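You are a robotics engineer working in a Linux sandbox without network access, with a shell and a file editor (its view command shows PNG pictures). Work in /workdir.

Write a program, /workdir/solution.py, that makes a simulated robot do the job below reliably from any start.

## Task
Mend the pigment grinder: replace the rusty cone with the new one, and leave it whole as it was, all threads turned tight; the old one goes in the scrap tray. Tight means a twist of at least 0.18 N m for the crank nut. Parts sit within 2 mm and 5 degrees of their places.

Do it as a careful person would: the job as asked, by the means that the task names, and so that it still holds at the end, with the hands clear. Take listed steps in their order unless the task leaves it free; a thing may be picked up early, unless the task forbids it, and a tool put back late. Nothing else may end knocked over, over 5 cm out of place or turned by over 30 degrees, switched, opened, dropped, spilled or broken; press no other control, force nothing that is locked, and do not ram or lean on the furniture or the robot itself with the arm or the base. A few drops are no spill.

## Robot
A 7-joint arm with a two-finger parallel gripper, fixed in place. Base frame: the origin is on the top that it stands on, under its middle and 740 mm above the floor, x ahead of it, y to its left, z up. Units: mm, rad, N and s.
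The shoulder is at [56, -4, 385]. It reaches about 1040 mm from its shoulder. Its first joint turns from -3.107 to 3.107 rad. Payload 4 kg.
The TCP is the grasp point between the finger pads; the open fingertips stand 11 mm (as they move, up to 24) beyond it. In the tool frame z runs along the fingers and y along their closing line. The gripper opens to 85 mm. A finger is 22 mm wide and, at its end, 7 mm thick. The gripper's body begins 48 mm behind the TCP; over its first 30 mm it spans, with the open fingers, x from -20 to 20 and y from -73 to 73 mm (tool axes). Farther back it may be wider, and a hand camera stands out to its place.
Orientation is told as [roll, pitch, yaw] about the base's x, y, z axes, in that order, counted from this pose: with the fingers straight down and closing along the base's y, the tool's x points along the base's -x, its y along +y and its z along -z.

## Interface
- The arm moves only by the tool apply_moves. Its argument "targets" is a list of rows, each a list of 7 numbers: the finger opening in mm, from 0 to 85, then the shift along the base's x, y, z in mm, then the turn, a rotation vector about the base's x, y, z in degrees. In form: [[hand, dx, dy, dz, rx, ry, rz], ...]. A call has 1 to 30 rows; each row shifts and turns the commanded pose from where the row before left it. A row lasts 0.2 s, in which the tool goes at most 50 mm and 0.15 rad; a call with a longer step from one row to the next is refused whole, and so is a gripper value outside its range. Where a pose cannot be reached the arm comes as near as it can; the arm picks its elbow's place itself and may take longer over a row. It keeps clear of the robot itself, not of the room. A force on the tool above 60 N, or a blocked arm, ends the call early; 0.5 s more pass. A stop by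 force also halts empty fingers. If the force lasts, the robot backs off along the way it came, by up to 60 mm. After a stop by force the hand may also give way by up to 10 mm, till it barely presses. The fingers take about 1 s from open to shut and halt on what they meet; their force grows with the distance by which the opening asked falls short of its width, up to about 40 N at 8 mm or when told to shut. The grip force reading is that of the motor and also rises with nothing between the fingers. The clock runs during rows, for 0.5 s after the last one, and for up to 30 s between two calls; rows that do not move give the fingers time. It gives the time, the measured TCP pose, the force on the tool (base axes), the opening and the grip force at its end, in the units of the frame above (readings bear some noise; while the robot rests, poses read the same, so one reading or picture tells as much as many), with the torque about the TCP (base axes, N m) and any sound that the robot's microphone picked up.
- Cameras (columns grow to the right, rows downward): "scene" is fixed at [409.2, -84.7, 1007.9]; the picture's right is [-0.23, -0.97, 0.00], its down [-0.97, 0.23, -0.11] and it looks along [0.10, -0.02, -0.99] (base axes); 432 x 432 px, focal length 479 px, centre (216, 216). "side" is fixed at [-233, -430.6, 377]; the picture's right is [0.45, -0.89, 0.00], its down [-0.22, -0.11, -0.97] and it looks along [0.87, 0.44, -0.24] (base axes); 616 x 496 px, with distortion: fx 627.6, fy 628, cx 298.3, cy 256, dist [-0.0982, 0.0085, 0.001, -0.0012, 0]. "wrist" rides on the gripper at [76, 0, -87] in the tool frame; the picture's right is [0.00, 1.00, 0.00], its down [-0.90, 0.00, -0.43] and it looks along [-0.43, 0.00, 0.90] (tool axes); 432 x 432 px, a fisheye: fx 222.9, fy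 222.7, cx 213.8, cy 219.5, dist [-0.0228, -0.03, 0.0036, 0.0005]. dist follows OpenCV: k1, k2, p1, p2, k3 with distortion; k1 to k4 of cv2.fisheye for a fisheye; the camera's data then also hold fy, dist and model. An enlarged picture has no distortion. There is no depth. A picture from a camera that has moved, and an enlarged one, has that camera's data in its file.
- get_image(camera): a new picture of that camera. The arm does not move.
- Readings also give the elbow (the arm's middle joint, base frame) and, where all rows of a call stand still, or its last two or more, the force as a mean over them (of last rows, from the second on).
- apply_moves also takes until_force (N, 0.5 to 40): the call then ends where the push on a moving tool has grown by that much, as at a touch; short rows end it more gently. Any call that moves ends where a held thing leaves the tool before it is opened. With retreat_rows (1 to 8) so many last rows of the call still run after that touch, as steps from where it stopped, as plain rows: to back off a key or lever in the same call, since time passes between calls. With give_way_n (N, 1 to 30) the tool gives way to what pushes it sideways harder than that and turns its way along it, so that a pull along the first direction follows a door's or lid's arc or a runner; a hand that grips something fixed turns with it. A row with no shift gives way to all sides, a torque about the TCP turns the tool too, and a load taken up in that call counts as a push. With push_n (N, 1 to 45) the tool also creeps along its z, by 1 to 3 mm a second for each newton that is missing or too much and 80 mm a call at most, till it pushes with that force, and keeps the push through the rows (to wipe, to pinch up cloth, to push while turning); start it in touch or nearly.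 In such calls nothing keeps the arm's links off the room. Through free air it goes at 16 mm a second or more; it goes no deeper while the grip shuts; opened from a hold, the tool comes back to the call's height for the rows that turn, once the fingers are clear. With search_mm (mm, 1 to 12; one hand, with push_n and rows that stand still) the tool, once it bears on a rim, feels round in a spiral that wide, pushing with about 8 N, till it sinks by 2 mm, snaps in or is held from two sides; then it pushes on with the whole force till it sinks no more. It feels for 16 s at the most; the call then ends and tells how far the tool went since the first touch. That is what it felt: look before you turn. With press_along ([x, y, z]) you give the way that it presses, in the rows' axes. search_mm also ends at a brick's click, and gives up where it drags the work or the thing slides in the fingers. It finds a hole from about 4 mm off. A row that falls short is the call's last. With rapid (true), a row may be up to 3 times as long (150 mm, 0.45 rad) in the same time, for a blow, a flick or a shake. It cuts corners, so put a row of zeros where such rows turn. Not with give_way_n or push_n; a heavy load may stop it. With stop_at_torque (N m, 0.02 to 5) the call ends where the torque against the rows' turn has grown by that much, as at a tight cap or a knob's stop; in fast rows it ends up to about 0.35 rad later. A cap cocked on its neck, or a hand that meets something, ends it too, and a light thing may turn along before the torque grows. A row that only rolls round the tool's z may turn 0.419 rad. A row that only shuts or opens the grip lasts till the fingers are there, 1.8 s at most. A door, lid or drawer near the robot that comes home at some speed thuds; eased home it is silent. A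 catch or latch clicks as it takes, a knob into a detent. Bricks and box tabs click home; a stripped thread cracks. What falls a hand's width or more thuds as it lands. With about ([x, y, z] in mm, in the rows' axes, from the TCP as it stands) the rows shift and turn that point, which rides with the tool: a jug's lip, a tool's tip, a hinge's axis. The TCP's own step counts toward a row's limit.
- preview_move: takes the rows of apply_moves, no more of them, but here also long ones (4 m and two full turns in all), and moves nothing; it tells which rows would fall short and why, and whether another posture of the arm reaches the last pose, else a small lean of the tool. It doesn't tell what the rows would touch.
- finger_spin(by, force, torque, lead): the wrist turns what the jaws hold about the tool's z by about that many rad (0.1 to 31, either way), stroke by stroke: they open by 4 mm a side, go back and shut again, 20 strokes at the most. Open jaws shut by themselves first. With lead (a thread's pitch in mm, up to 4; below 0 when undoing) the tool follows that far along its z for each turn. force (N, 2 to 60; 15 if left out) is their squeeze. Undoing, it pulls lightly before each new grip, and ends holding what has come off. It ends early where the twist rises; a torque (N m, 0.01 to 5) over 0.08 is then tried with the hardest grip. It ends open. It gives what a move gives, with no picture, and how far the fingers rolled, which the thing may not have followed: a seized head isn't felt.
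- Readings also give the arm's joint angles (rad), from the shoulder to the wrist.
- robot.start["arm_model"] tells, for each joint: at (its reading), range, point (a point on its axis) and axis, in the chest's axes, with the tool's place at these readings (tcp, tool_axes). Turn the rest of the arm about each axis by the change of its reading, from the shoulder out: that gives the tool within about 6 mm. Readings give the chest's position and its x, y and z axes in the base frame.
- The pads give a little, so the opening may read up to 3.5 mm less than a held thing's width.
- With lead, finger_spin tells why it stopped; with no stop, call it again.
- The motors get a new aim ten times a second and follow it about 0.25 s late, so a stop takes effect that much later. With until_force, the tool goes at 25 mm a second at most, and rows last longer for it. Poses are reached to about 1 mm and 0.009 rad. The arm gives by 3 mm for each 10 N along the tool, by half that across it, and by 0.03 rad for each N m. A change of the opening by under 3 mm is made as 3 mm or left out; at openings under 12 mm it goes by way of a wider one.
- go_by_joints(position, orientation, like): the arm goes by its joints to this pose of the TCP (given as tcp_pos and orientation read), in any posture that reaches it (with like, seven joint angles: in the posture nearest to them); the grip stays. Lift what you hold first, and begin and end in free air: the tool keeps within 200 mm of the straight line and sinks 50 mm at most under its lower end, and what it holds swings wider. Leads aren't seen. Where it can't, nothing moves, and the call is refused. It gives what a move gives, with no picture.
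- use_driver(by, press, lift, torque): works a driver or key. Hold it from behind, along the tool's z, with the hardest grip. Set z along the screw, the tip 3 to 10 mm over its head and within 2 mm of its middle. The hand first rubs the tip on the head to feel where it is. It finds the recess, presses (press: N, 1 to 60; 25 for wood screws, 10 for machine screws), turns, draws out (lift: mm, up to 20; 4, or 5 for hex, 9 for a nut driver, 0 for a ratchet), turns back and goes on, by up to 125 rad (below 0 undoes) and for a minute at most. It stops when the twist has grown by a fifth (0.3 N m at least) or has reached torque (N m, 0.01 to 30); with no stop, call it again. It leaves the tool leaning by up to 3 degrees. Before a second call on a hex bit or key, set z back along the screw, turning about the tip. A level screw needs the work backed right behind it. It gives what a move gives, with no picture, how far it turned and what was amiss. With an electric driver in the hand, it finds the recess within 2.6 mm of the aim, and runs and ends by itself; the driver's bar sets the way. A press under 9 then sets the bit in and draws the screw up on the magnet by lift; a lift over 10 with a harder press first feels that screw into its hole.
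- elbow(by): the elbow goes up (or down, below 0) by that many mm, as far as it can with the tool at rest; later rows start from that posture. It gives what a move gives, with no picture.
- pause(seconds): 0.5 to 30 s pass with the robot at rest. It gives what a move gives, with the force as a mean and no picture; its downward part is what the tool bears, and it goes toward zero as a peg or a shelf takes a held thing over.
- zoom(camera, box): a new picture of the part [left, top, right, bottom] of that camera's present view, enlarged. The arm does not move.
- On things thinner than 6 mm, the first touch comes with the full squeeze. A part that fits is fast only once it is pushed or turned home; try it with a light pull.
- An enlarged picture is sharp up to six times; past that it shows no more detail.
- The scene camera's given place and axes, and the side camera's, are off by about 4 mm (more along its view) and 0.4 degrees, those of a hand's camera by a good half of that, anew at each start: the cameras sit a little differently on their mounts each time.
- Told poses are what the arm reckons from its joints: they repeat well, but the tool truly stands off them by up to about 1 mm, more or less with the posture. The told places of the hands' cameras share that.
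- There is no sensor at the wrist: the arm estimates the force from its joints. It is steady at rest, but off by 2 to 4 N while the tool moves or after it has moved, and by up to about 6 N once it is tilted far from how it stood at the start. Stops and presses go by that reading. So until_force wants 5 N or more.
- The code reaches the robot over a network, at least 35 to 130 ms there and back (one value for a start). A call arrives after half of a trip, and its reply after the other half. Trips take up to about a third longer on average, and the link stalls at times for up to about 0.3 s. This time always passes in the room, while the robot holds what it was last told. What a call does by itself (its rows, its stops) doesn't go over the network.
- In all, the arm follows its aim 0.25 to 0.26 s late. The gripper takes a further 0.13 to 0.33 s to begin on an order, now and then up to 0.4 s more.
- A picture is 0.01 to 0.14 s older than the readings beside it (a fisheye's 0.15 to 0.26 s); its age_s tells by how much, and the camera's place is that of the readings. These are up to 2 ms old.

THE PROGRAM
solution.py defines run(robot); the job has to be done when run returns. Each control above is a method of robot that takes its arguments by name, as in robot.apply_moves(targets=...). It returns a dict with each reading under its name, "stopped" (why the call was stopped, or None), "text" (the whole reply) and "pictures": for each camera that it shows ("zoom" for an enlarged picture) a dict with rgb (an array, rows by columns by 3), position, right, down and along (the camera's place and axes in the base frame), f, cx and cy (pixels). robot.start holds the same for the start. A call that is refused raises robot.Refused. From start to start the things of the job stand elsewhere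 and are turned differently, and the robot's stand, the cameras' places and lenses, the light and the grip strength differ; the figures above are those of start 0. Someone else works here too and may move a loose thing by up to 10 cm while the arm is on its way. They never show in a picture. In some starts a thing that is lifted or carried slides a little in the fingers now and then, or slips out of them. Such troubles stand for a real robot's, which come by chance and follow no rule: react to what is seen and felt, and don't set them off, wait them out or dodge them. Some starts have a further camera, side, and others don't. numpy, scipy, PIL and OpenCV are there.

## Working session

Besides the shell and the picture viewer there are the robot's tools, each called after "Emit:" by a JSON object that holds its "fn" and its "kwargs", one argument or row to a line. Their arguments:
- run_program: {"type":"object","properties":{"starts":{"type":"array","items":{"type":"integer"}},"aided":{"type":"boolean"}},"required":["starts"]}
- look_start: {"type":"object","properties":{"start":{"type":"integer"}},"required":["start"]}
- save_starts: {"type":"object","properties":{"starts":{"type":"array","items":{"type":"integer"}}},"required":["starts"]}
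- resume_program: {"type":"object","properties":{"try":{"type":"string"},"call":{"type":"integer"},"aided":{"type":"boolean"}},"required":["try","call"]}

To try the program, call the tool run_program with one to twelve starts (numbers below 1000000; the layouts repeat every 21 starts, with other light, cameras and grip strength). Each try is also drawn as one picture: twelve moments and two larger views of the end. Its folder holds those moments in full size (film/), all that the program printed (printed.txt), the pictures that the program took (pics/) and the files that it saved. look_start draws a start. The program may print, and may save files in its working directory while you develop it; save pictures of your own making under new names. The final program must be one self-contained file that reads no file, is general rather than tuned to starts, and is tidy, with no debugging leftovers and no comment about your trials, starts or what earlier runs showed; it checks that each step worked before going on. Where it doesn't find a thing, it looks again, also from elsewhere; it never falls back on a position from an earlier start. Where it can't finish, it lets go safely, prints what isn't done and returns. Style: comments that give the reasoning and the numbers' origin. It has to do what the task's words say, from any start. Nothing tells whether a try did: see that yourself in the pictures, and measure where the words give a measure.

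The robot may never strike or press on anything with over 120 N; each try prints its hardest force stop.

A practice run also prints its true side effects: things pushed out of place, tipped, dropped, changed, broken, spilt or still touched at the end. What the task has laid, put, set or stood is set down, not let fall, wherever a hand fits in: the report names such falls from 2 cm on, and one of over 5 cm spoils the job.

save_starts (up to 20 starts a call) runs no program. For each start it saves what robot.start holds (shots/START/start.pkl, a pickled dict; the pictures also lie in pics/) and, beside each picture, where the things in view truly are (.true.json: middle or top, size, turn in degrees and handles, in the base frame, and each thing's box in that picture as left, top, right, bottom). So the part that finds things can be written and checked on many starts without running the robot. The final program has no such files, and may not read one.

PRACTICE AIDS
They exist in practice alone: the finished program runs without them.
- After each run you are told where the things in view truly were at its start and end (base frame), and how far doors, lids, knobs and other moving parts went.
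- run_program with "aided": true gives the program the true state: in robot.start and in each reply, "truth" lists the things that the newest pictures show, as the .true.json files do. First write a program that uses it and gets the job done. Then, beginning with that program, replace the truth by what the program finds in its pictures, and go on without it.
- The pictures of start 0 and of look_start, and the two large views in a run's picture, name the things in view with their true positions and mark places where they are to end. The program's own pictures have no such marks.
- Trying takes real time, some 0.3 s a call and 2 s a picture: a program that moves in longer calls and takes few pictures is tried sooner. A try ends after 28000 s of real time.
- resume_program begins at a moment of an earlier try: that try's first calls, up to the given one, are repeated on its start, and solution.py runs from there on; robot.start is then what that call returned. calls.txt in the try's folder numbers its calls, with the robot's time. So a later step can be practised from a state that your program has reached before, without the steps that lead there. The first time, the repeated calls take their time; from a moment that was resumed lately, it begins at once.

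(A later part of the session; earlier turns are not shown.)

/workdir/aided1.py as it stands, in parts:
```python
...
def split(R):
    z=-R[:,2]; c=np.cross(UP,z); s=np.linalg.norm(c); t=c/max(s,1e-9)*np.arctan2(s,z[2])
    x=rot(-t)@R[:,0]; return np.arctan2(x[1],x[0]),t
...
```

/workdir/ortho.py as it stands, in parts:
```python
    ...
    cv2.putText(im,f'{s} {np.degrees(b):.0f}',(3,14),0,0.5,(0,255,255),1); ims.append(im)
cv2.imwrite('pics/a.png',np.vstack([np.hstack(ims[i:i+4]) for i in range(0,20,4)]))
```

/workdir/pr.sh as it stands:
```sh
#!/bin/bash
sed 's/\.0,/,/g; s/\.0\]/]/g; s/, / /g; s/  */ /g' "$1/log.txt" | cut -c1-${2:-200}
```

```bash
cd /workdir; sed -i 's/printed.txt/log.txt/' pr.sh; for d in runs/009*; do echo == $d; ./pr.sh $d 190 | grep "!!\|##\|search\|tilted\|short\|LOST\|^tq" | grep -v "MOVED .* crank nut .* 13[0-9]\] .* 13[0-9]\]"; done
```

```text
== runs/009_start1
!! SLID 135.1 grinder crank [29.1 0.8 11.7] -> [29.2 0.4 9.9] tilt 0 yaw 0.0 gap 22.4 tcp [ 295.8 -143.5 24.8] [325 -144 15]
 ## 207.8 ['the tool went since the first touch: [-0.6 -0.5 -13.8]' 'stopped in row 3: it sank and bears again or is held from two sides; the commanded pose is now the measured one']
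search 207.8 [460.4 -146.5 162] [1.2 -1.2 -2.2] -0.11 20.4 S [-0.6 1.6 -0.4]
!! MOVED 236.9 grinder hopper [456 -145 73] 31.0 -> [459 -146 72] 32.0 9 tcp [ 455.3 -144.5 99.4]
!! MOVED 272.1 grinder hopper [459 -146 72] 32.0 -> [460 -146 68] 31.0 0 tcp [ 458.9 -145.8 130.5]
!! MOVED 272.1 hopper cover [459 -146 108] 32.0 -> [459 -146 95] 31.0 0 tcp [ 458.9 -145.8 130.5]
 ## 395.0 ['stopped in row 10: the torque grew by the amount asked; the commanded pose is now the measured one']
tq [0.5 0.42 0.52 0.42 0.63] 43.3
== runs/009_start11
!! MOVED 109.7 crank nut [334 230 137] 120.0 -> [335 232 140] 120.0 0 tcp [335.5 231. 162. ]
!! MOVED 256.1 grinder crank [465 200 15] 44.0 -> [444 153 15] 43.0 0 tcp [444.8 179.5 49.8]
!! MOVED 259.8 grinder crank [442 154 15] 46.0 -> [434 162 16] 54.0 5 tcp [445.1 179.2 24.6]
 ## 406.3 ['stopped in row 11: the torque grew by the amount asked; the commanded pose is now the measured one']
tq [0.36 0.45 0.14 0.17 0.43] 38.3
 ## 418.8 ['stopped in row 2: the torque grew by the amount asked; the commanded pose is now the measured one']
tq [0.28 0.18 0.2 0.27 0.18] 38.3
 ## 429.4 ['stopped in row 3: the torque grew by the amount asked; the commanded pose is now the measured one']
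tq [0.45 0.41 0.35 0.35 0.23] 38.6
 ## 451.5 ['stopped in row 3: the torque grew by the amount asked; the commanded pose is now the measured one']
tq [0.43 0.42 0.32 0.32 0.25] 38.9
 ## 460.4 ['stopped in row 2: the torque grew by the amount asked; the commanded pose is now the measured one']
tq [0.4 0.39 0.26 0.14 0.1] 39.1
== runs/009_start13
tilted [-0.03563115 0.29019241 0.95630476] [-0.29449437 -0.03615936 0. ] [-0. 0. 0.]
!! MOVED 231.7 grinder hopper [238 492 74] 112.0 -> [235 494 68] 113.0 0 tcp [237.5 491.9 99.8]
!! SLID 287.1 crank nut [-0.4 1. 20.6] -> [ 0.1 -0.8 21.4] tilt 0 yaw -101.0 gap 27.3 tcp [235.9 493.7 157.4] [236 493 136]
 ## 390.7 ['stopped in row 11: the torque grew by the amount asked; the commanded pose is now the measured one']
tq [0.29 0.25 0.38 0.39 0.29] 34.0
== runs/009_start3
!! MOVED 112.7 crank nut [466 -44 137] -180.0 -> [467 -43 140] -180.0 0 tcp [467.4 -44.6 161.7]
!! SLID 139.2 grinder crank [29.2 0. 9.5] -> [29.5 -0. 7.5] tilt 1 yaw 0.0 gap 22.3 tcp [560.5 -95.1 23.5] [590 -95 16]
tilted [0.27496592 0.01922749 0.9612617 ] [-0.01947968 0.27857243 0. ] [0.01008172 0.07952297 0. ]
short [464.4 -46.5 155.4] [467.6 -44.6 160.3]
short [468.8 -42.4 159.8] [466. -44. 154.6]
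 ## 406.7 ['stopped in row 16: the torque grew by the amount asked; the commanded pose is now the measured one']
tq [0.21 0.26 0.22 0.32 0.36] 33.8
 ## 419.0 ['stopped in row 2: the torque grew by the amount asked; the commanded pose is now the measured one']
tq [0.24 0.29 0.13 0.06 -0.09] 33.5
 ## 428.4 ['stopped in row 2: the torque grew by the amount asked; the commanded pose is now the measured one']
tq [0.18 0.18 0.14 -0.02 0.08] 33.8
 ## 437.9 ['stopped in row 3: the torque grew by the amount asked; the commanded pose is now the measured one']
tq [0.27 0.09 0.07 -0.12 -0.12] 34.3
 ## 446.9 ['stopped in row 2: the torque grew by the amount asked; the commanded pose is now the measured one']
tq [0.09 0.19 0.2 0.35 0.34] 34.1
 ## 456.3 ['stopped in row 3: the torque grew by the amount asked; the commanded pose is now the measured one']
tq [0.2 0.15 0.22 0.12 -0.03] 34.1
== runs/009_start5
 ## 262.2 ['the tool went since the first touch: [-0.2 0 -34.2]' 'stopped in row 3: it sank and bears again or is held from two sides; the commanded pose is now the measured one']
search 262.2 [393.8 -70.1 118.8] [-1.6 -2.5 2.2] 0.05 22.5 S [0. 2.2 0.1]
 ## 393.4 ['stopped in row 10: the torque grew by the amount asked; the commanded pose is now the measured one']
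tq [-0.05 0 -0.04 0.01 -0.03] 32.7
 ## 426.1 ['stopped in row 2: the torque grew by the amount asked; the commanded pose is now the measured one']
tq [0.24 0.36 0.23 0.31 0.22] 33.4
 ## 437.3 ['stopped in row 8: the torque grew by the amount asked; the commanded pose is now the measured one']
tq [0.43 0.39 0.26 0.32 -0.02] 33.3
 ## 448.2 ['stopped in row 3: the torque grew by the amount asked; the commanded pose is now the measured one']
tq [0.42 0.27 0.2 0.22 0.15] 32.4
 ## 458.2 ['stopped in row 4: the torque grew by the amount asked; the commanded pose is now the measured one']
tq [0.43 0.28 0.31 0.3 0.21] 33.0
 ## 468.1 ['stopped in row 3: the torque grew by the amount asked; the commanded pose is now the measured one']
tq [0.47 0.16 0.15 0.13 0.14] 32.7
== runs/009_start6
!! SLID 138.8 grinder crank [29.4 -0.4 9.9] -> [29.2 -0.8 8.1] tilt 1 yaw 44.0 gap 22.4 tcp [418.5 249.2 24.2] [439 270 16]
tilted [ 0.29316848 -0.1761534 0.93969262] [ 0.1797822 0.29920783 -0. ] [-0.14072439 0.10840174 0. ]
!! MOVED 283.2 crank nut [566 450 9] 18.0 -> [612 521 9] 17.0 0 tcp [566.5 450.8 55. ]
 ## 411.8 ['stopped in row 9: the torque grew by the amount asked; the commanded pose is now the measured one']
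tq [0.17 0.19 0.29 0.3 0.39] 33.5
 ## 422.6 ['stopped in row 3: the torque grew by the amount asked; the commanded pose is now the measured one']
tq [0.39 0.29 0.3 0.23 0.27] 33.7
 ## 431.8 ['stopped in row 3: the torque grew by the amount asked; the commanded pose is now the measured one']
tq [0.28 0.23 0.21 0.19 0.08] 33.6
 ## 441.3 ['stopped in row 2: the torque grew by the amount asked; the commanded pose is now the measured one']
tq [0.34 0.48 0.21 0.25 0.31] 33.9
 ## 453.5 ['stopped in row 3: the torque grew by the amount asked; the commanded pose is now the measured one']
tq [0.39 0.18 0.13 0.24 0.31] 33.6
 ## 463.1 ['stopped in row 2: the torque grew by the amount asked; the commanded pose is now the measured one']
tq [0.32 0.38 0.27 0.32 0.28] 34.1
== runs/009_start8
!! MOVED 236.1 grinder hopper [183 525 74] 91.0 -> [181 524 68] 91.0 0 tcp [183.4 525.7 100. ]
 ## 405.5 ['stopped in row 11: the torque grew by the amount asked; the commanded pose is now the measured one']
tq [0.1 0.01 0.08 0.06 0.19] 37.8
 ## 416.6 ['stopped in row 3: the torque grew by the amount asked; the commanded pose is now the measured one']
tq [0.27 0.35 0.29 0.47 0.45] 37.6
== runs/009_start9
!! MOVED 112.8 crank nut [353 379 137] 179.0 -> [354 378 140] 179.0 0 tcp [353.6 378.8 162. ]
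 ## 218.9 ['the tool went since the first touch: [0 -1.1 -72]' 'stopped in row 3: it sank and bears again or is held from two sides; the commanded pose is now the measured one']
search 218.9 [352.7 378.8 92.9] [0.3 0.4 1.6] 0.05 20.3 S [-0.5 1.7 -0.5]
 ## 348.2 ['stopped in row 9: the torque grew by the amount asked; the commanded pose is now the measured one']
tq [0.12 0.06 0.13 0.24 0.12] 32.2
 ## 397.7 ['stopped in row 12: the torque grew by the amount asked; the commanded pose is now the measured one']
tq [0.02 -0.04 0.04 0.08 0.09] 32.2
 ## 432.0 ['stopped in row 5: the torque grew by the amount asked; the commanded pose is now the measured one']
tq [0.43 0.63 0.52 0.36 0.42] 31.8
```

```bash
cd /workdir; for s in 3 8 13 9; do echo == $s; ./pr.sh runs/009_start$s 100 | sed -n '/^nut on/,$p' | grep -v "##" | awk '/T crank nut/{printf "   nut %s %s\n",$6,$7; next} /^do|^nut on|^r /{printf "%s z%s tq%s %s", $1,$5,$9,$11; next} /^tq/{printf "%s",$0}' | tail -n 8; done; ./pr.sh runs/009_start3 | grep -B3 -A3 "^short" | cut -c1-120
cat > dat.py <<'E'
import pickle,glob,cv2,numpy as np
def load(f):
    d=pickle.load(open(f,'rb')); d['rgb']=cv2.imdecode(d['rgb'],1); d['file']=f; return d
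def mont(ims,cols,out='pics/a.png',S=None,labels=None):
    o=[]
    for k,i in enumerate(ims):
        i=np.ascontiguousarray(i[...,::-1]) if i.ndim==3 else cv2.cvtColor(i,cv2.COLOR_GRAY2BGR)
        if S: 
            f=S/max(i.shape[:2]); i=cv2.resize(i,None,fx=f,fy=f,interpolation=cv2.INTER_AREA if f<1 else cv2.INTER_CUBIC); c=np.zeros((S,S,3),np.uint8); c[:i.shape[0],:i.shape[1]]=i[:S,:S]; i=c
        if labels: cv2.putText(i,labels[k],(3,12),0,0.42,(0,255,255),1)
        o.append(i)
    while len(o)%cols: o.append(o[0]*0)
    cv2.imwrite(out,np.vstack([np.hstack(o[i:i+cols]) for i in range(0,len(o),cols)]))
def lab(f): return f.replace('runs/','').replace('_start','s').replace('.pkl','')
E
python3 -c "
from dat import *
fs=sorted(glob.glob('runs/009_start6/d*.pkl'))[:54]
mont([load(f)['rgb'] for f in fs],9,S=216,labels=[f.split('/')[-1][1:-4] for f in fs])"
```

```text
== 3
do z142.7] tq-0.4 S   nut 128] 135.0
tq [0.18 0.18 0.14 -0.02 0.08] 33.8   nut 128] 135.0
do z142.3] tq-0.28 S   nut 128] 135.0
tq [0.27 0.09 0.07 -0.12 -0.12] 34.3   nut 128] 134.0
do z141.1] tq-0.36 S   nut 128] 145.0
tq [0.09 0.19 0.2 0.35 0.34] 34.1   nut 128] 140.0
do z140.9] tq-0.13 S   nut 128] 137.0
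tq [0.2 0.15 0.22 0.12 -0.03] 34.1   nut 128] 136.0
== 8
do z151.5] tq-0.04 [   nut 131] -58.0
do z149.9] tq0.06 [   nut 130] 70.0
do z149.6] tq0.04 [   nut 130] -159.0
do z147.8] tq-0.03 [   nut 129] -24.0
do z147.4] tq-0.01 S   nut 128] -141.0
tq [0.1 0.01 0.08 0.06 0.19] 37.8   nut 128] -144.0
do z147.7] tq-0.3 S   nut 128] -154.0
tq [0.27 0.35 0.29 0.47 0.45] 37.6   nut 128] -159.0
== 13
do z153.8] tq0.0 [   nut 133] 62.0
do z152.2] tq-0.13 [   nut 132] -167.0
do z151.5] tq-0.04 [   nut 131] -35.0
do z150.2] tq0.02 [   nut 130] 94.0
do z149.9] tq-0.1 [   nut 130] -136.0
do z148.2] tq-0.04 [   nut 129] 0.0
do z147.9] tq-0.26 S   nut 128] -127.0
tq [0.29 0.25 0.38 0.39 0.29] 34.0   nut 128] -132.0
== 9
do z152.3] tq-0.12 [   nut 132] -6.0
do z150.7] tq-0.01 [   nut 131] 126.0
do z150.1] tq0.1 S   nut 130] -35.0
tq [0.02 -0.04 0.04 0.08 0.09] 32.2   nut 130] -46.0
do z149.2] tq0.14 [   nut 129] 84.0
do z148.8] tq0.09 [   nut 129] -143.0
do z148.4] tq-0.06 S   nut 128] 160.0
tq [0.43 0.63 0.52 0.36 0.42] 31.8   nut 128] 151.0
!! MOVED 302.6 crank nut [468 -46 138] -179.0 -> [465 -45 135] -46.0 0 tcp [464.4 -46.5 155.4]
r 302.6 [464.4 -46.5 155.4] [-8.1 -0.8 -3.1] -0.19 27.1 [ 0.8 2. -1.2]
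 T crank nut [465 -45 135] -46.0 0 [127 144]
short [464.4 -46.5 155.4] [467.6 -44.6 160.3]
pull 303.4 [464.4 -46.5 155.4] [-3.6 -0.8 -12.9] -0.21 27.1 [ 0.9 2. -1.2]
 T crank nut [465 -45 135] -46.0 0 [127 144]
do 315.0 [465.1 -45.8 159.2] [-9.3 -6 3.4] -0.17 28.1 [ 0.6 2. -1.4]
 T crank nut [465 -44 135] 122.0 0 [126 143]
short [468.8 -42.4 159.8] [466. -44. 154.6]
do 325.9 [465 -45.4 157.9] [-7.3 -4.9 1.6] -0.03 27.1 [ 0.2 2. -1.8]
 T crank nut [465 -45 134] -73.0 0 [125 142]
do 336.8 [465.5 -44.4 151.4] [-4.4 -1.2 0.3] -0.01 28.1 [ 0.1 2. -1.9]
```

View /workdir/pics/a.png

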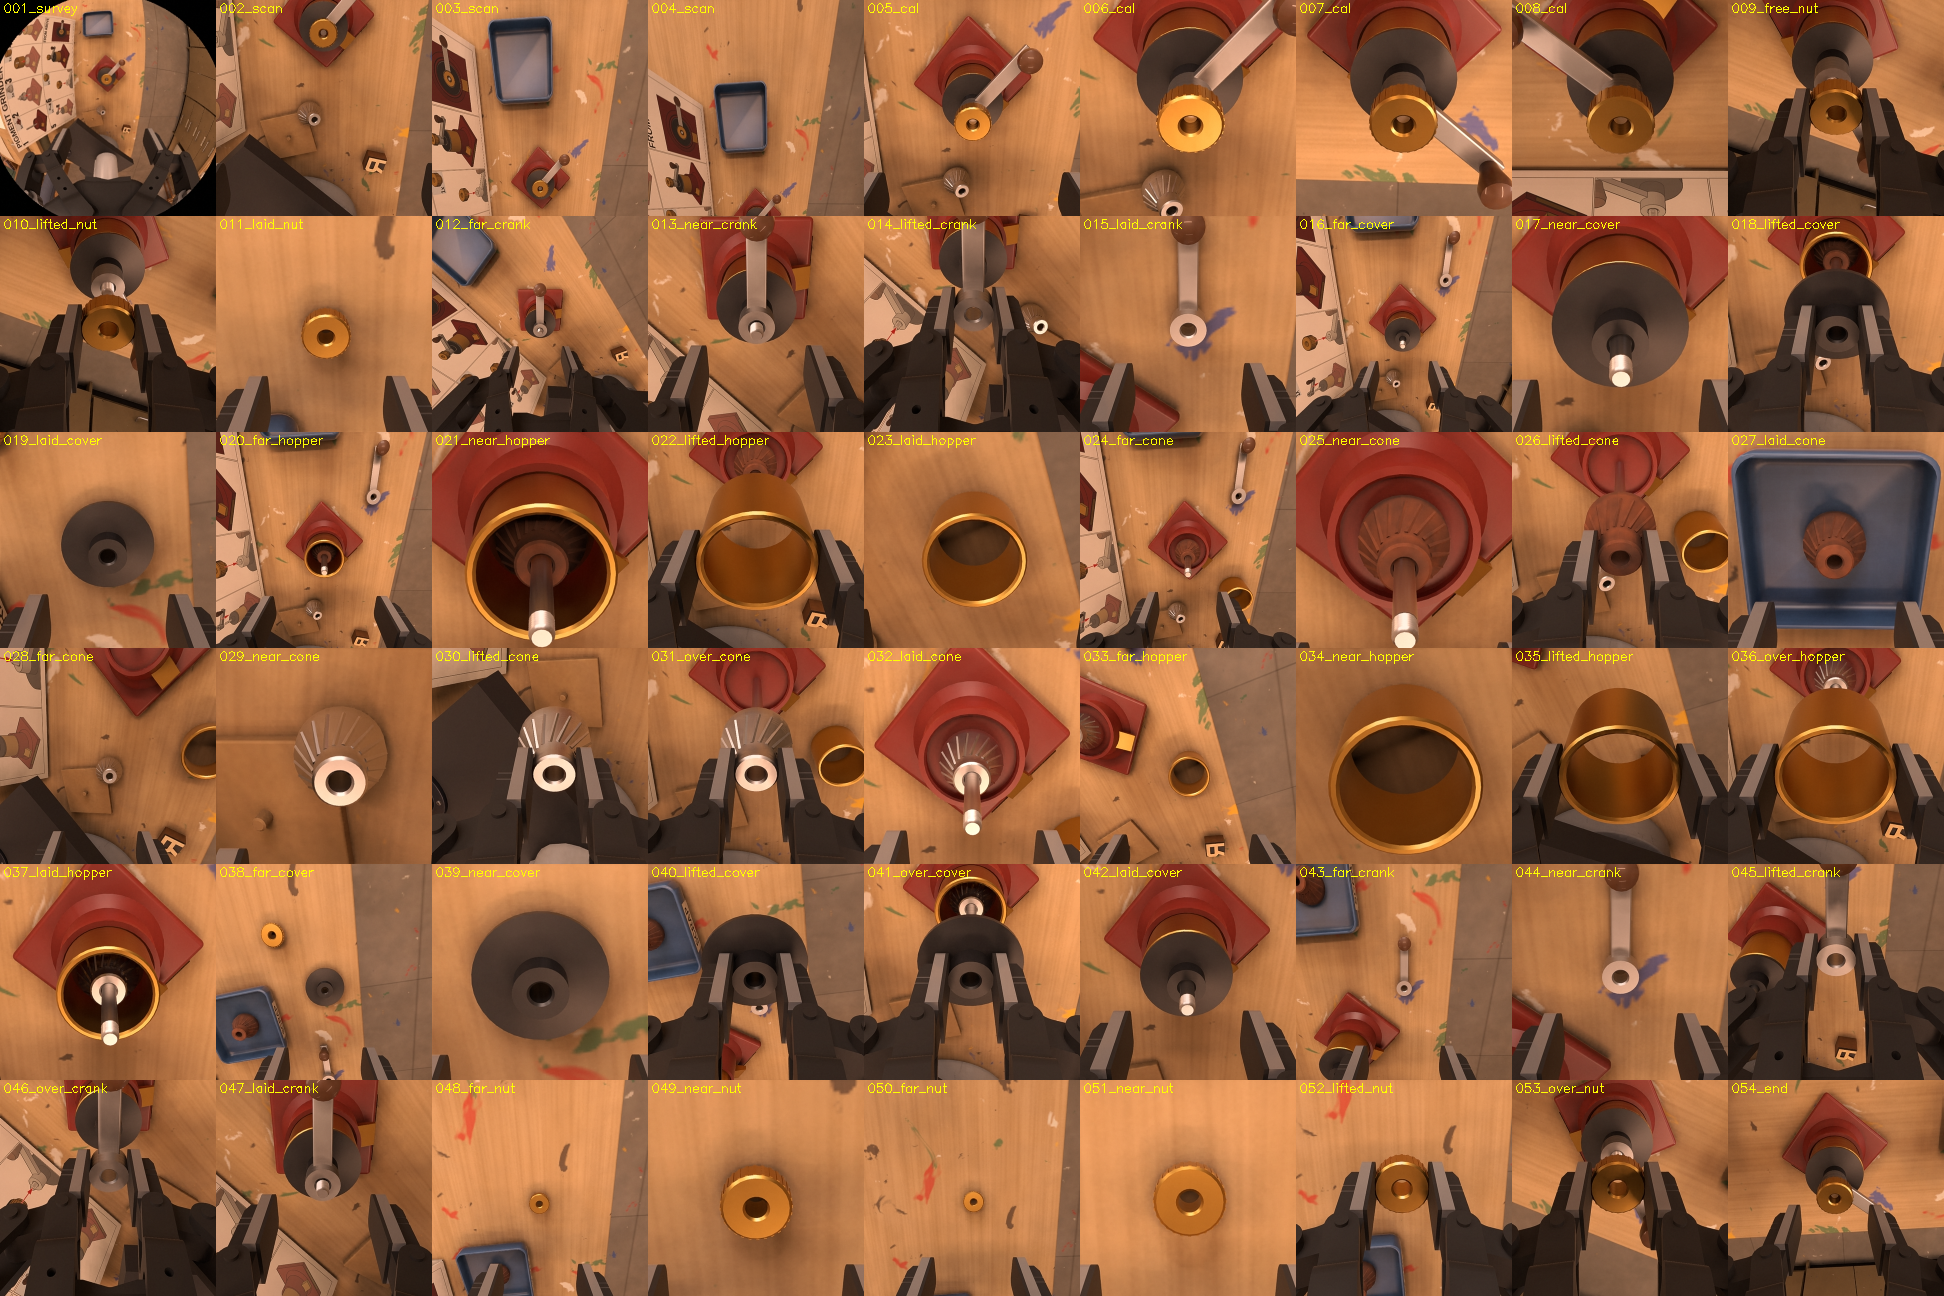

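```bash
cd /workdir && ls && cat aided1.py && cat dat.py && cat pr.sh && cat mont.py
```

```text
aided1.py
dat.py
ex1.py
ex2.py
ex3.py
ex4.py
ex5.py
ex6.py
lib0.py
mont.py
ortho.py
pics
pr.sh
runs
shots
solution.py
start0
summ.py
import numpy as np, cv2, pickle
from scipy.spatial.transform import Rotation as Rot
UP=np.array([0,0,1.])
LOG=[]
def print(*a): LOG.append(' '.join(str(x) for x in a))
MINE=('pigment grinder','new cone','grinder hopper','hopper cover','grinder crank','crank nut','rusty cone','scrap tray','spares board','letter r block','grinder leaflet')
AX=np.array([60.,0,385])
def wrap(a): return (a+np.pi)%(2*np.pi)-np.pi
def rot(v): return Rot.from_rotvec(v).as_matrix()
def az(p): return np.arctan2(p[1]-AX[1],p[0]-AX[0])
def frame(h,tilt=(0,0,0)): return rot(tilt)@rot(h*UP)@np.diag([1.,-1,-1])
def split(R):
    z=-R[:,2]; c=np.cross(UP,z); s=np.linalg.norm(c); t=c/max(s,1e-9)*np.arctan2(s,z[2])
    x=rot(-t)@R[:,0]; return np.arctan2(x[1],x[0]),t
def lean(p):
    r=np.hypot(p[0]-AX[0],p[1]-AX[1]); a=az(p)
    d=np.clip(r,258,700)-r
    return np.arcsin(d/310)*np.array([-np.sin(a),np.cos(a),0])
def proj(pic,P):
    d=np.atleast_2d(P)-np.array(pic['position'])
    x=d@np.array(pic['right']);y=d@np.array(pic['down']);z=d@np.array(pic['along'])
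    a,b=x/z,y/z
    if pic.get('model')=='fisheye':
        k=pic['dist'];h=np.hypot(x,y)+1e-12;t=np.arctan2(h,z);td=t*(1+k[0]*t**2+k[1]*t**4+k[2]*t**6+k[3]*t**8)
        a,b=x/h*td,y/h*td
    return np.stack([pic['f']*a+pic['cx'],pic.get('fy',pic['f'])*b+pic['cy']],1)
class Lost(Exception): pass
class Arm:
    def __init__(s,robot):
        s.r=robot; s.T={}; s.take(robot.start); s.hand=85.; s.sync(); s.n=0; s.held=None
        w=robot.start['pictures']['wrist']; s.w=dict(w); s.w.pop('rgb')
        s.w['position']=s.R.T@(w['position']-s.p)
        for k in ('right','down','along'): s.w[k]=s.R.T@w[k]
    def note(s,rep):
        for t in rep.get('truth',[]):
            if t['name'] not in MINE+('scrap',): continue
            o=s.T.get(t['name']); s.T[t['name']]=t
            if o and 'centre' in t and t['name']!=getattr(s,'held',None) and np.linalg.norm(np.subtract(o['centre'],t['centre']))>2.5:
                print('!! MOVED',rep.get('clock'),t['name'],o['centre'],o.get('yaw'),'->',t['centre'],t.get('yaw'),t.get('tilt'),'tcp',s.p)
    def take(s,rep):
        s.last=rep; s.p=np.array(rep['tcp_pos'],float); s.R=Rot.from_euler('xyz',rep['orientation']).as_matrix()@np.diag([-1.,1,-1])
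        s.F=np.array(rep['force']); s.gap=rep['finger_gap']; s.note(rep)
        extra=[l for l in rep['text'].split('\n') if not l.startswith(('clock','tcp_pos','orientation','force','mean force','wrist_t','finger_gap','grip_f','joint','elbow','chest')) and 'changed by as much' not in l]
        if extra: print('   ##',rep['clock'],extra)
    def sync(s): s.cp=s.p.copy(); s.cR=s.R.copy()
    def path(s,poses,**k):
        while poses:
            part,poses=poses[:30],poses[30:]; rows=[]
            for p,R in part:
                rows.append([float(s.hand),*map(float,p-s.cp),*map(float,np.degrees(Rot.from_matrix(R@s.cR.T).as_rotvec()))]); s.cp,s.cR=p,R
            s.take(s.r.apply_moves(targets=rows,**k))
            if s.held: s.watch()
            if s.last['stopped'] or 'push_n' in k:
                s.sync(); 
                if s.last['stopped']: return False
            elif np.linalg.norm(s.p-s.cp)>6: print('short',s.p,s.cp); s.sync(); return False
        return True
    def watch(s):
        t=s.T[s.held]; rel=s.R.T@(np.array(t['centre'])-s.p)
        if s.rel is None: s.rel=rel; s.rel0=rel
        if np.linalg.norm(rel-s.rel)>1.8: print('!! SLID',s.last['clock'],s.held,np.round(s.rel,1),'->',np.round(rel,1),'tilt',t['tilt'],'yaw',t['yaw'],'gap',s.gap,'tcp',s.p,t['centre']); s.rel=rel
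    def go(s,p=None,h=None,tilt=None,hand=None,step=45,**k):
        if hand is not None: s.hand=hand
        p=s.cp if p is None else np.array(p,float); h0,t0=split(s.cR)
        q7=s.last['joint angles'][6]; h0=az(s.cp)+q7+wrap(h0-az(s.cp)-q7) if abs(wrap(h0-az(s.cp)))>2.3 else az(s.cp)+wrap(h0-az(s.cp))
        h=h0 if h is None else az(p)+wrap(h-az(p)); tilt=t0 if tilt is None else np.array(tilt,float)
        n=int(max(1,np.ceil(np.linalg.norm(p-s.cp)/step),np.ceil((abs(h-h0)+np.linalg.norm(tilt-t0))/0.14)))
        return s.path([(s.cp+(p-s.cp)*f,frame(h0+(h-h0)*f,t0+(tilt-t0)*f)) for f in np.arange(1,n+1)/n],**k)
    def roll(s,ang,dz=0,step=0.4,**k):
        n=int(np.ceil(abs(ang)/step))
        return s.path([(s.cp+UP*dz*f,rot(UP*ang*f)@s.cR) for f in np.arange(1,n+1)/n],**k)
    def grip(s,h): s.hand=h; s.path([(s.cp,s.cR)])
    def show(s,tag=''):
        l=s.last; print(tag,*[l.get(k) for k in ("clock","tcp_pos","force")],l['wrist_torque'][2],l['finger_gap'],'S' if l['stopped'] else '',np.round(l['joint angles'],1)[[2,3,6]])
    def keep(s,rep,cam,tag):
        s.note(rep); pic=rep['pictures'][cam]; s.n+=1
        ok,png=cv2.imencode('.png',pic['rgb'])
        pickle.dump(dict(pic,rgb=png,p=s.p,R=s.R,gap=s.gap,truth=dict(s.T),held=s.held),open(f'd{s.n:03d}_{tag}.pkl','wb'))
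    def look(s,P,rad,tag):
        q=s.R.T@(np.array(P,float)-s.p); u,v=proj(s.w,q)[0]; h=max(36,s.w['f']*np.arctan(rad/np.linalg.norm(q-s.w['position'])))
        u,v=np.clip([u,v],h,432-h)
        s.keep(s.r.zoom(camera='wrist',box=[int(u-h),int(v-h),int(u+h),int(v+h)]),'zoom',tag)
    def tr(s,n): t=s.T[n]; print('   T',n,t['centre'],t['yaw'],t['tilt'],t['foot_top_z'])
# height, grip height (TCP over the part's foot), width, seat, open
PARTS={'crank nut':(17,29,28,120,48),'grinder crank':(30,25,23,106,48),'hopper cover':(22,35,22,84,48),'grinder hopper':(44,48,56,46,80),'rusty cone':(34,47,22,46,48),'new cone':(34,47,22,46,48)}
def foot(a,n):
    t=a.T[n]; c=np.array(t['centre']); c[2]-=PARTS[n][0]/2
    if n=='grinder crank': y=np.radians(t['yaw']); c-=29.2*np.array([np.cos(y),np.sin(y),0])
    return c
def hold(a,n): a.held=n; a.rel=None; a.watch()
def pick(a,n,top=200):
    H,gz,w,seat,op=PARTS[n]
    for k in range(4):
        c=foot(a,n); t=a.T[n]
        if t['tilt']>30 or c[2]<-20: 
            a.tr(n); a.go([*c[:2],230],az(c),lean(c)); a.look([*c[:2],10],150,'wide'); a.look([*c[:2],10],50,'lying'); raise Lost(n)
        h=np.radians(t['yaw']) if n=='grinder crank' else az(c)
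        tl=lean(c); ax=UP
        if t['tilt']>8 and n=='new cone' and 'spares board' in a.T:
            b=a.T['spares board']; d=rot(-UP*np.radians(b['yaw']))@(c-b['centre']); d[2]=0; i=np.argmax(abs(d)); e=np.zeros(3); e[i]=np.sign(d[i]); e=rot(UP*np.radians(b['yaw']))@e
            ax=UP*np.cos(np.radians(t['tilt']))+e*np.sin(np.radians(t['tilt'])); c=np.array(t['centre'])-ax*17; tl=np.cross(UP,e)*np.radians(t['tilt']); print('tilted',ax,tl,lean(c))
        R=frame(h,tl); G=c+ax*(gz-18)-R[:,2]*18
        a.go([*a.cp[:2],max(a.cp[2],top)]); a.go([*(G-R[:,2]*120)[:2],max(top,G[2]+60)],h,tl,hand=op); a.look(c+UP*H/2,130,'far_'+n.split()[-1])
        a.go(G-R[:,2]*(65 if c[2]<30 else max(45,165-G[2]))); a.look(c+UP*H/2,60 if 'crank' in n.split()[-1] else 42,'near_'+n.split()[-1])
        if np.linalg.norm(foot(a,n)[:2]-(c[:2] if ax is UP else foot(a,n)[:2]))>3: continue
        a.go(G-R[:,2]*25); a.go(G,step=6,until_force=12); a.grip(w-12); a.show('pick '+n)
        if abs(a.gap-w)<3: hold(a,n); a.ax=a.R.T@ax; a.off=a.R.T@(c-a.p); return
        a.grip(op); a.go(G-R[:,2]*65)
    raise Lost(n)
def inhand(a,tag): a.look(a.p+a.R@a.off+UP*PARTS[a.held][0]/2,50,tag+'_'+a.held.split()[-1])
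def check(a):
    if a.gap<PARTS[a.held][2]-5 or np.linalg.norm(a.rel-a.rel0)>25:
        n=a.held; a.held=None; a.take(a.r.pause(seconds=2)); print('!! DROPPED'); a.tr(n); return False
    return True
def put(a,n,P,h,top,seat=False):
    def tgt(z,R): return np.array([P[0],P[1],z])-R@(a.off+(a.rel-a.rel0))
    R=frame(h); ax=R@a.ax; c=np.cross(ax,UP); tl=c/max(1e-9,np.linalg.norm(c))*np.arcsin(np.linalg.norm(c)) if seat or n!='rusty cone' else lean(P); R=frame(h,tl)
    a.go([*a.cp[:2],max(a.cp[2],tgt(top,R)[2])],step=25)
    if not check(a): return False
    inhand(a,'lifted')
    a.go(tgt(top,R),h,tl)
    if not check(a): return False
    if seat:
        inhand(a,'over'); a.go(tgt(134,R)); a.tr(n)
        if n=='crank nut': return check(a)
        ok=a.go(tgt(118,R),step=2.5,until_force=7); a.show('enter')
        if not ok:
            a.path([(a.cp,a.cR)]*3,push_n=10,search_mm=4); a.show('search'); a.tr(n); P=a.p+a.R@a.off; P[2]=PARTS[n][3]
        a.go(tgt(P[2]+10,R),step=5,until_force=10)
    else: a.go(tgt(P[2]+14,R))
    if not check(a): return False
    a.go(tgt(P[2]-6,R),step=2.5,until_force=7); a.show('put '+n); 
    if not check(a): return False
    a.held=None; a.grip(PARTS[n][4]); a.tr(n); a.go(a.cp-a.cR[:,2]*(60 if not seat else 165-a.cp[2])); a.look(np.array(P)+UP*PARTS[n][0]/2,60,'laid_'+n.split()[-1]); return True
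def spots(a,G):
    L=a.T['grinder leaflet']; y=np.radians(L['yaw']); u=np.array([np.cos(y),np.sin(y)]); v=np.array([-u[1],u[0]]); f=np.array(L['centre'][:2])@v-96
    X=np.stack(np.meshgrid(np.arange(-300,800,5.),np.arange(-400,800,5.)),-1).reshape(-1,2); r=np.hypot(*(X-AX[:2]).T)
    m=np.minimum.reduce([f-20-X@v,X@v-(f-280)+5,(r-265)*5+50,(690-r)*5+50,X@u-100])
    for n,rad in (('pigment grinder',72),('scrap',75),('new cone',60),('letter r block',25),('spares board',55)):
        if n in a.T: t=a.T[n]; m=np.minimum(m,np.hypot(*(X-t.get('centre',t.get('top'))[:2]).T)-rad)
    out={}
    for n in ('grinder crank','grinder hopper','hopper cover','crank nut'):
        s=np.minimum(m,62)-0.03*np.hypot(*(X-G[:2]).T); i=np.argmax(s); out[n]=np.array([*X[i],0]); print('spot',n,X[i],m[i]); m=np.minimum(m,np.hypot(*(X-X[i]).T)-(42 if n=='grinder crank' else 30))
    return out
def run(robot):
    a=Arm(robot)
    try: job(a)
    except Lost as e: print('LOST',e)
    finally: open('log.txt','w').write('\n'.join(LOG)+'\n')
def job(a):
    robot=a.r; G=np.array([*a.T['pigment grinder']['centre'][:2],0.]); yaw0=a.T['grinder crank']['yaw']
    a.go([*a.cp[:2],340],tilt=[0,0,0]); o=np.array([np.cos(az(G)),np.sin(az(G)),0])
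    a.go(G-o*30+UP*340,az(G),lean(G-o*30)); a.show('survey')
    a.keep(robot.get_image(camera='wrist'),'wrist','survey')
    for r in (200,420,640): a.look(AX*[1,1,0]+o*r,170,'scan')
    G=np.array([*a.T['pigment grinder']['centre'][:2],0.])
    a.go(G+UP*220,az(G),[0,0,0]); a.look(G+UP*120,80,'cal')
    for t in (0,1.6,-1.6):
        a.go(G+UP*175,az(G)+t,[0,0,0]); a.look(G+UP*125,45,'cal')
    G=np.array([*a.T['pigment grinder']['centre'][:2],0.]); S=spots(a,G)
    n='crank nut'; a.go(G+UP*175,az(G)-2.0,hand=44); a.go(G+UP*149); z=149; tot=0
    for i in range(16):
        a.grip(16); a.roll(4.0,4*1.25/6.283); tot+=4; z+=4*1.25/6.283; a.show('undo')
        if tot>38:
            z0=a.p[2]; a.go(G+UP*(z+3)); a.show('pull'); a.tr(n)
            if a.p[2]-z0>1.6: break
            a.go(G+UP*z)
        a.grip(36); a.roll(-4.0); a.go(G+UP*z,tilt=[0,0,0]) if np.linalg.norm(a.cp-G-UP*z)>0.3 else 0
    hold(a,n); a.ax=a.R.T@UP; a.off=a.R.T@(foot(a,n)-a.p); inhand(a,'free')
    first=True
    for n in ('crank nut','grinder crank','hopper cover','grinder hopper','rusty cone'):
        for k in range(4):
            if not first: pick(a,n)
            first=False
            P=np.array(a.T['scrap']['top']) if n=='rusty cone' else S[n].copy()
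            h=az(P)
            if n=='grinder crank':
                if 'grinder leaflet' in a.T: h=np.radians(a.T['grinder leaflet']['yaw'])
                P-=np.array([np.cos(h),np.sin(h),0])*29
            if put(a,n,P,h,145): break
    for n in ('new cone','grinder hopper','hopper cover','grinder crank','crank nut'):
        for k in range(4):
            pick(a,n)
            G=np.array([*a.T['pigment grinder']['centre'][:2],0.])
            if put(a,n,G+UP*PARTS[n][3],np.radians(yaw0) if n=='grinder crank' else az(G)+(2.0 if n=='crank nut' else 0),150,True): break
    a.go(a.cp-UP*12,step=1.5,until_force=6); a.show('nut on'); a.tr(n); a.held=None
    a.go(a.cp-UP*1.5); a.roll(-4.0,-0.8); a.show('r'); a.tr(n); z=a.p[2]
    a.go(a.cp+UP*4); a.show('pull'); a.tr(n)
    for i in range(14):
        a.grip(36); a.go(G+UP*z,tilt=[0,0,0]); a.roll(wrap(az(G)+2.0-split(a.cR)[0]-2)+2); a.grip(16)
        ok=a.roll(-4.0,-0.8,step=0.25,stop_at_torque=0.3); z-=0.8; a.show('do'); a.tr(n)
        if not ok:
            tq=[]
            for k in range(5):
                a.roll(-0.04); tq.append(a.last['wrist_torque'][2])
            print('tq',tq,a.last['grip_force']); a.tr(n); z=a.p[2]
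            if np.mean(tq[2:])>0.33: break
    a.tr('grinder crank'); a.tr('pigment grinder')
    a.grip(44); a.go(G+UP*180); a.look(G+UP*120,80,'end'); a.go(G+UP*260)
import pickle,glob,cv2,numpy as np
def load(f):
    d=pickle.load(open(f,'rb')); d['rgb']=cv2.imdecode(d['rgb'],1); d['file']=f; return d
def mont(ims,cols,out='pics/a.png',S=None,labels=None):
    o=[]
    for k,i in enumerate(ims):
        i=np.ascontiguousarray(i[...,::-1]) if i.ndim==3 else cv2.cvtColor(i,cv2.COLOR_GRAY2BGR)
        if S: 
            f=S/max(i.shape[:2]); i=cv2.resize(i,None,fx=f,fy=f,interpolation=cv2.INTER_AREA if f<1 else cv2.INTER_CUBIC); c=np.zeros((S,S,3),np.uint8); c[:i.shape[0],:i.shape[1]]=i[:S,:S]; i=c
        if labels: cv2.putText(i,labels[k],(3,12),0,0.42,(0,255,255),1)
        o.append(i)
    while len(o)%cols: o.append(o[0]*0)
    cv2.imwrite(out,np.vstack([np.hstack(o[i:i+cols]) for i in range(0,len(o),cols)]))
def lab(f): return f.replace('runs/','').replace('_start','s').replace('.pkl','')
#!/bin/bash
sed 's/\.0,/,/g; s/\.0\]/]/g; s/, / /g; s/  */ /g' "$1/log.txt" | cut -c1-${2:-200}
import sys,cv2,numpy as np
out=sys.argv[1]; cols=int(sys.argv[2]); S=int(sys.argv[3]); fs=sys.argv[4:]
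ims=[]
for f in fs:
    i=cv2.imread(f); k=S/max(i.shape[:2]); i=cv2.resize(i,None,fx=k,fy=k,interpolation=cv2.INTER_CUBIC if k>1 else cv2.INTER_AREA)
    c=np.zeros((S,S,3),np.uint8); c[:min(S,i.shape[0]),:min(S,i.shape[1])]=i[:S,:S]
    cv2.putText(c,'/'.join(f.split('/')[-3::2])[-34:],(3,12),0,0.42,(0,255,255),1); ims.append(c)
while len(ims)%cols: ims.append(ims[0]*0)
cv2.imwrite(out,np.vstack([np.hstack(ims[i:i+cols]) for i in range(0,len(ims),cols)]))
```

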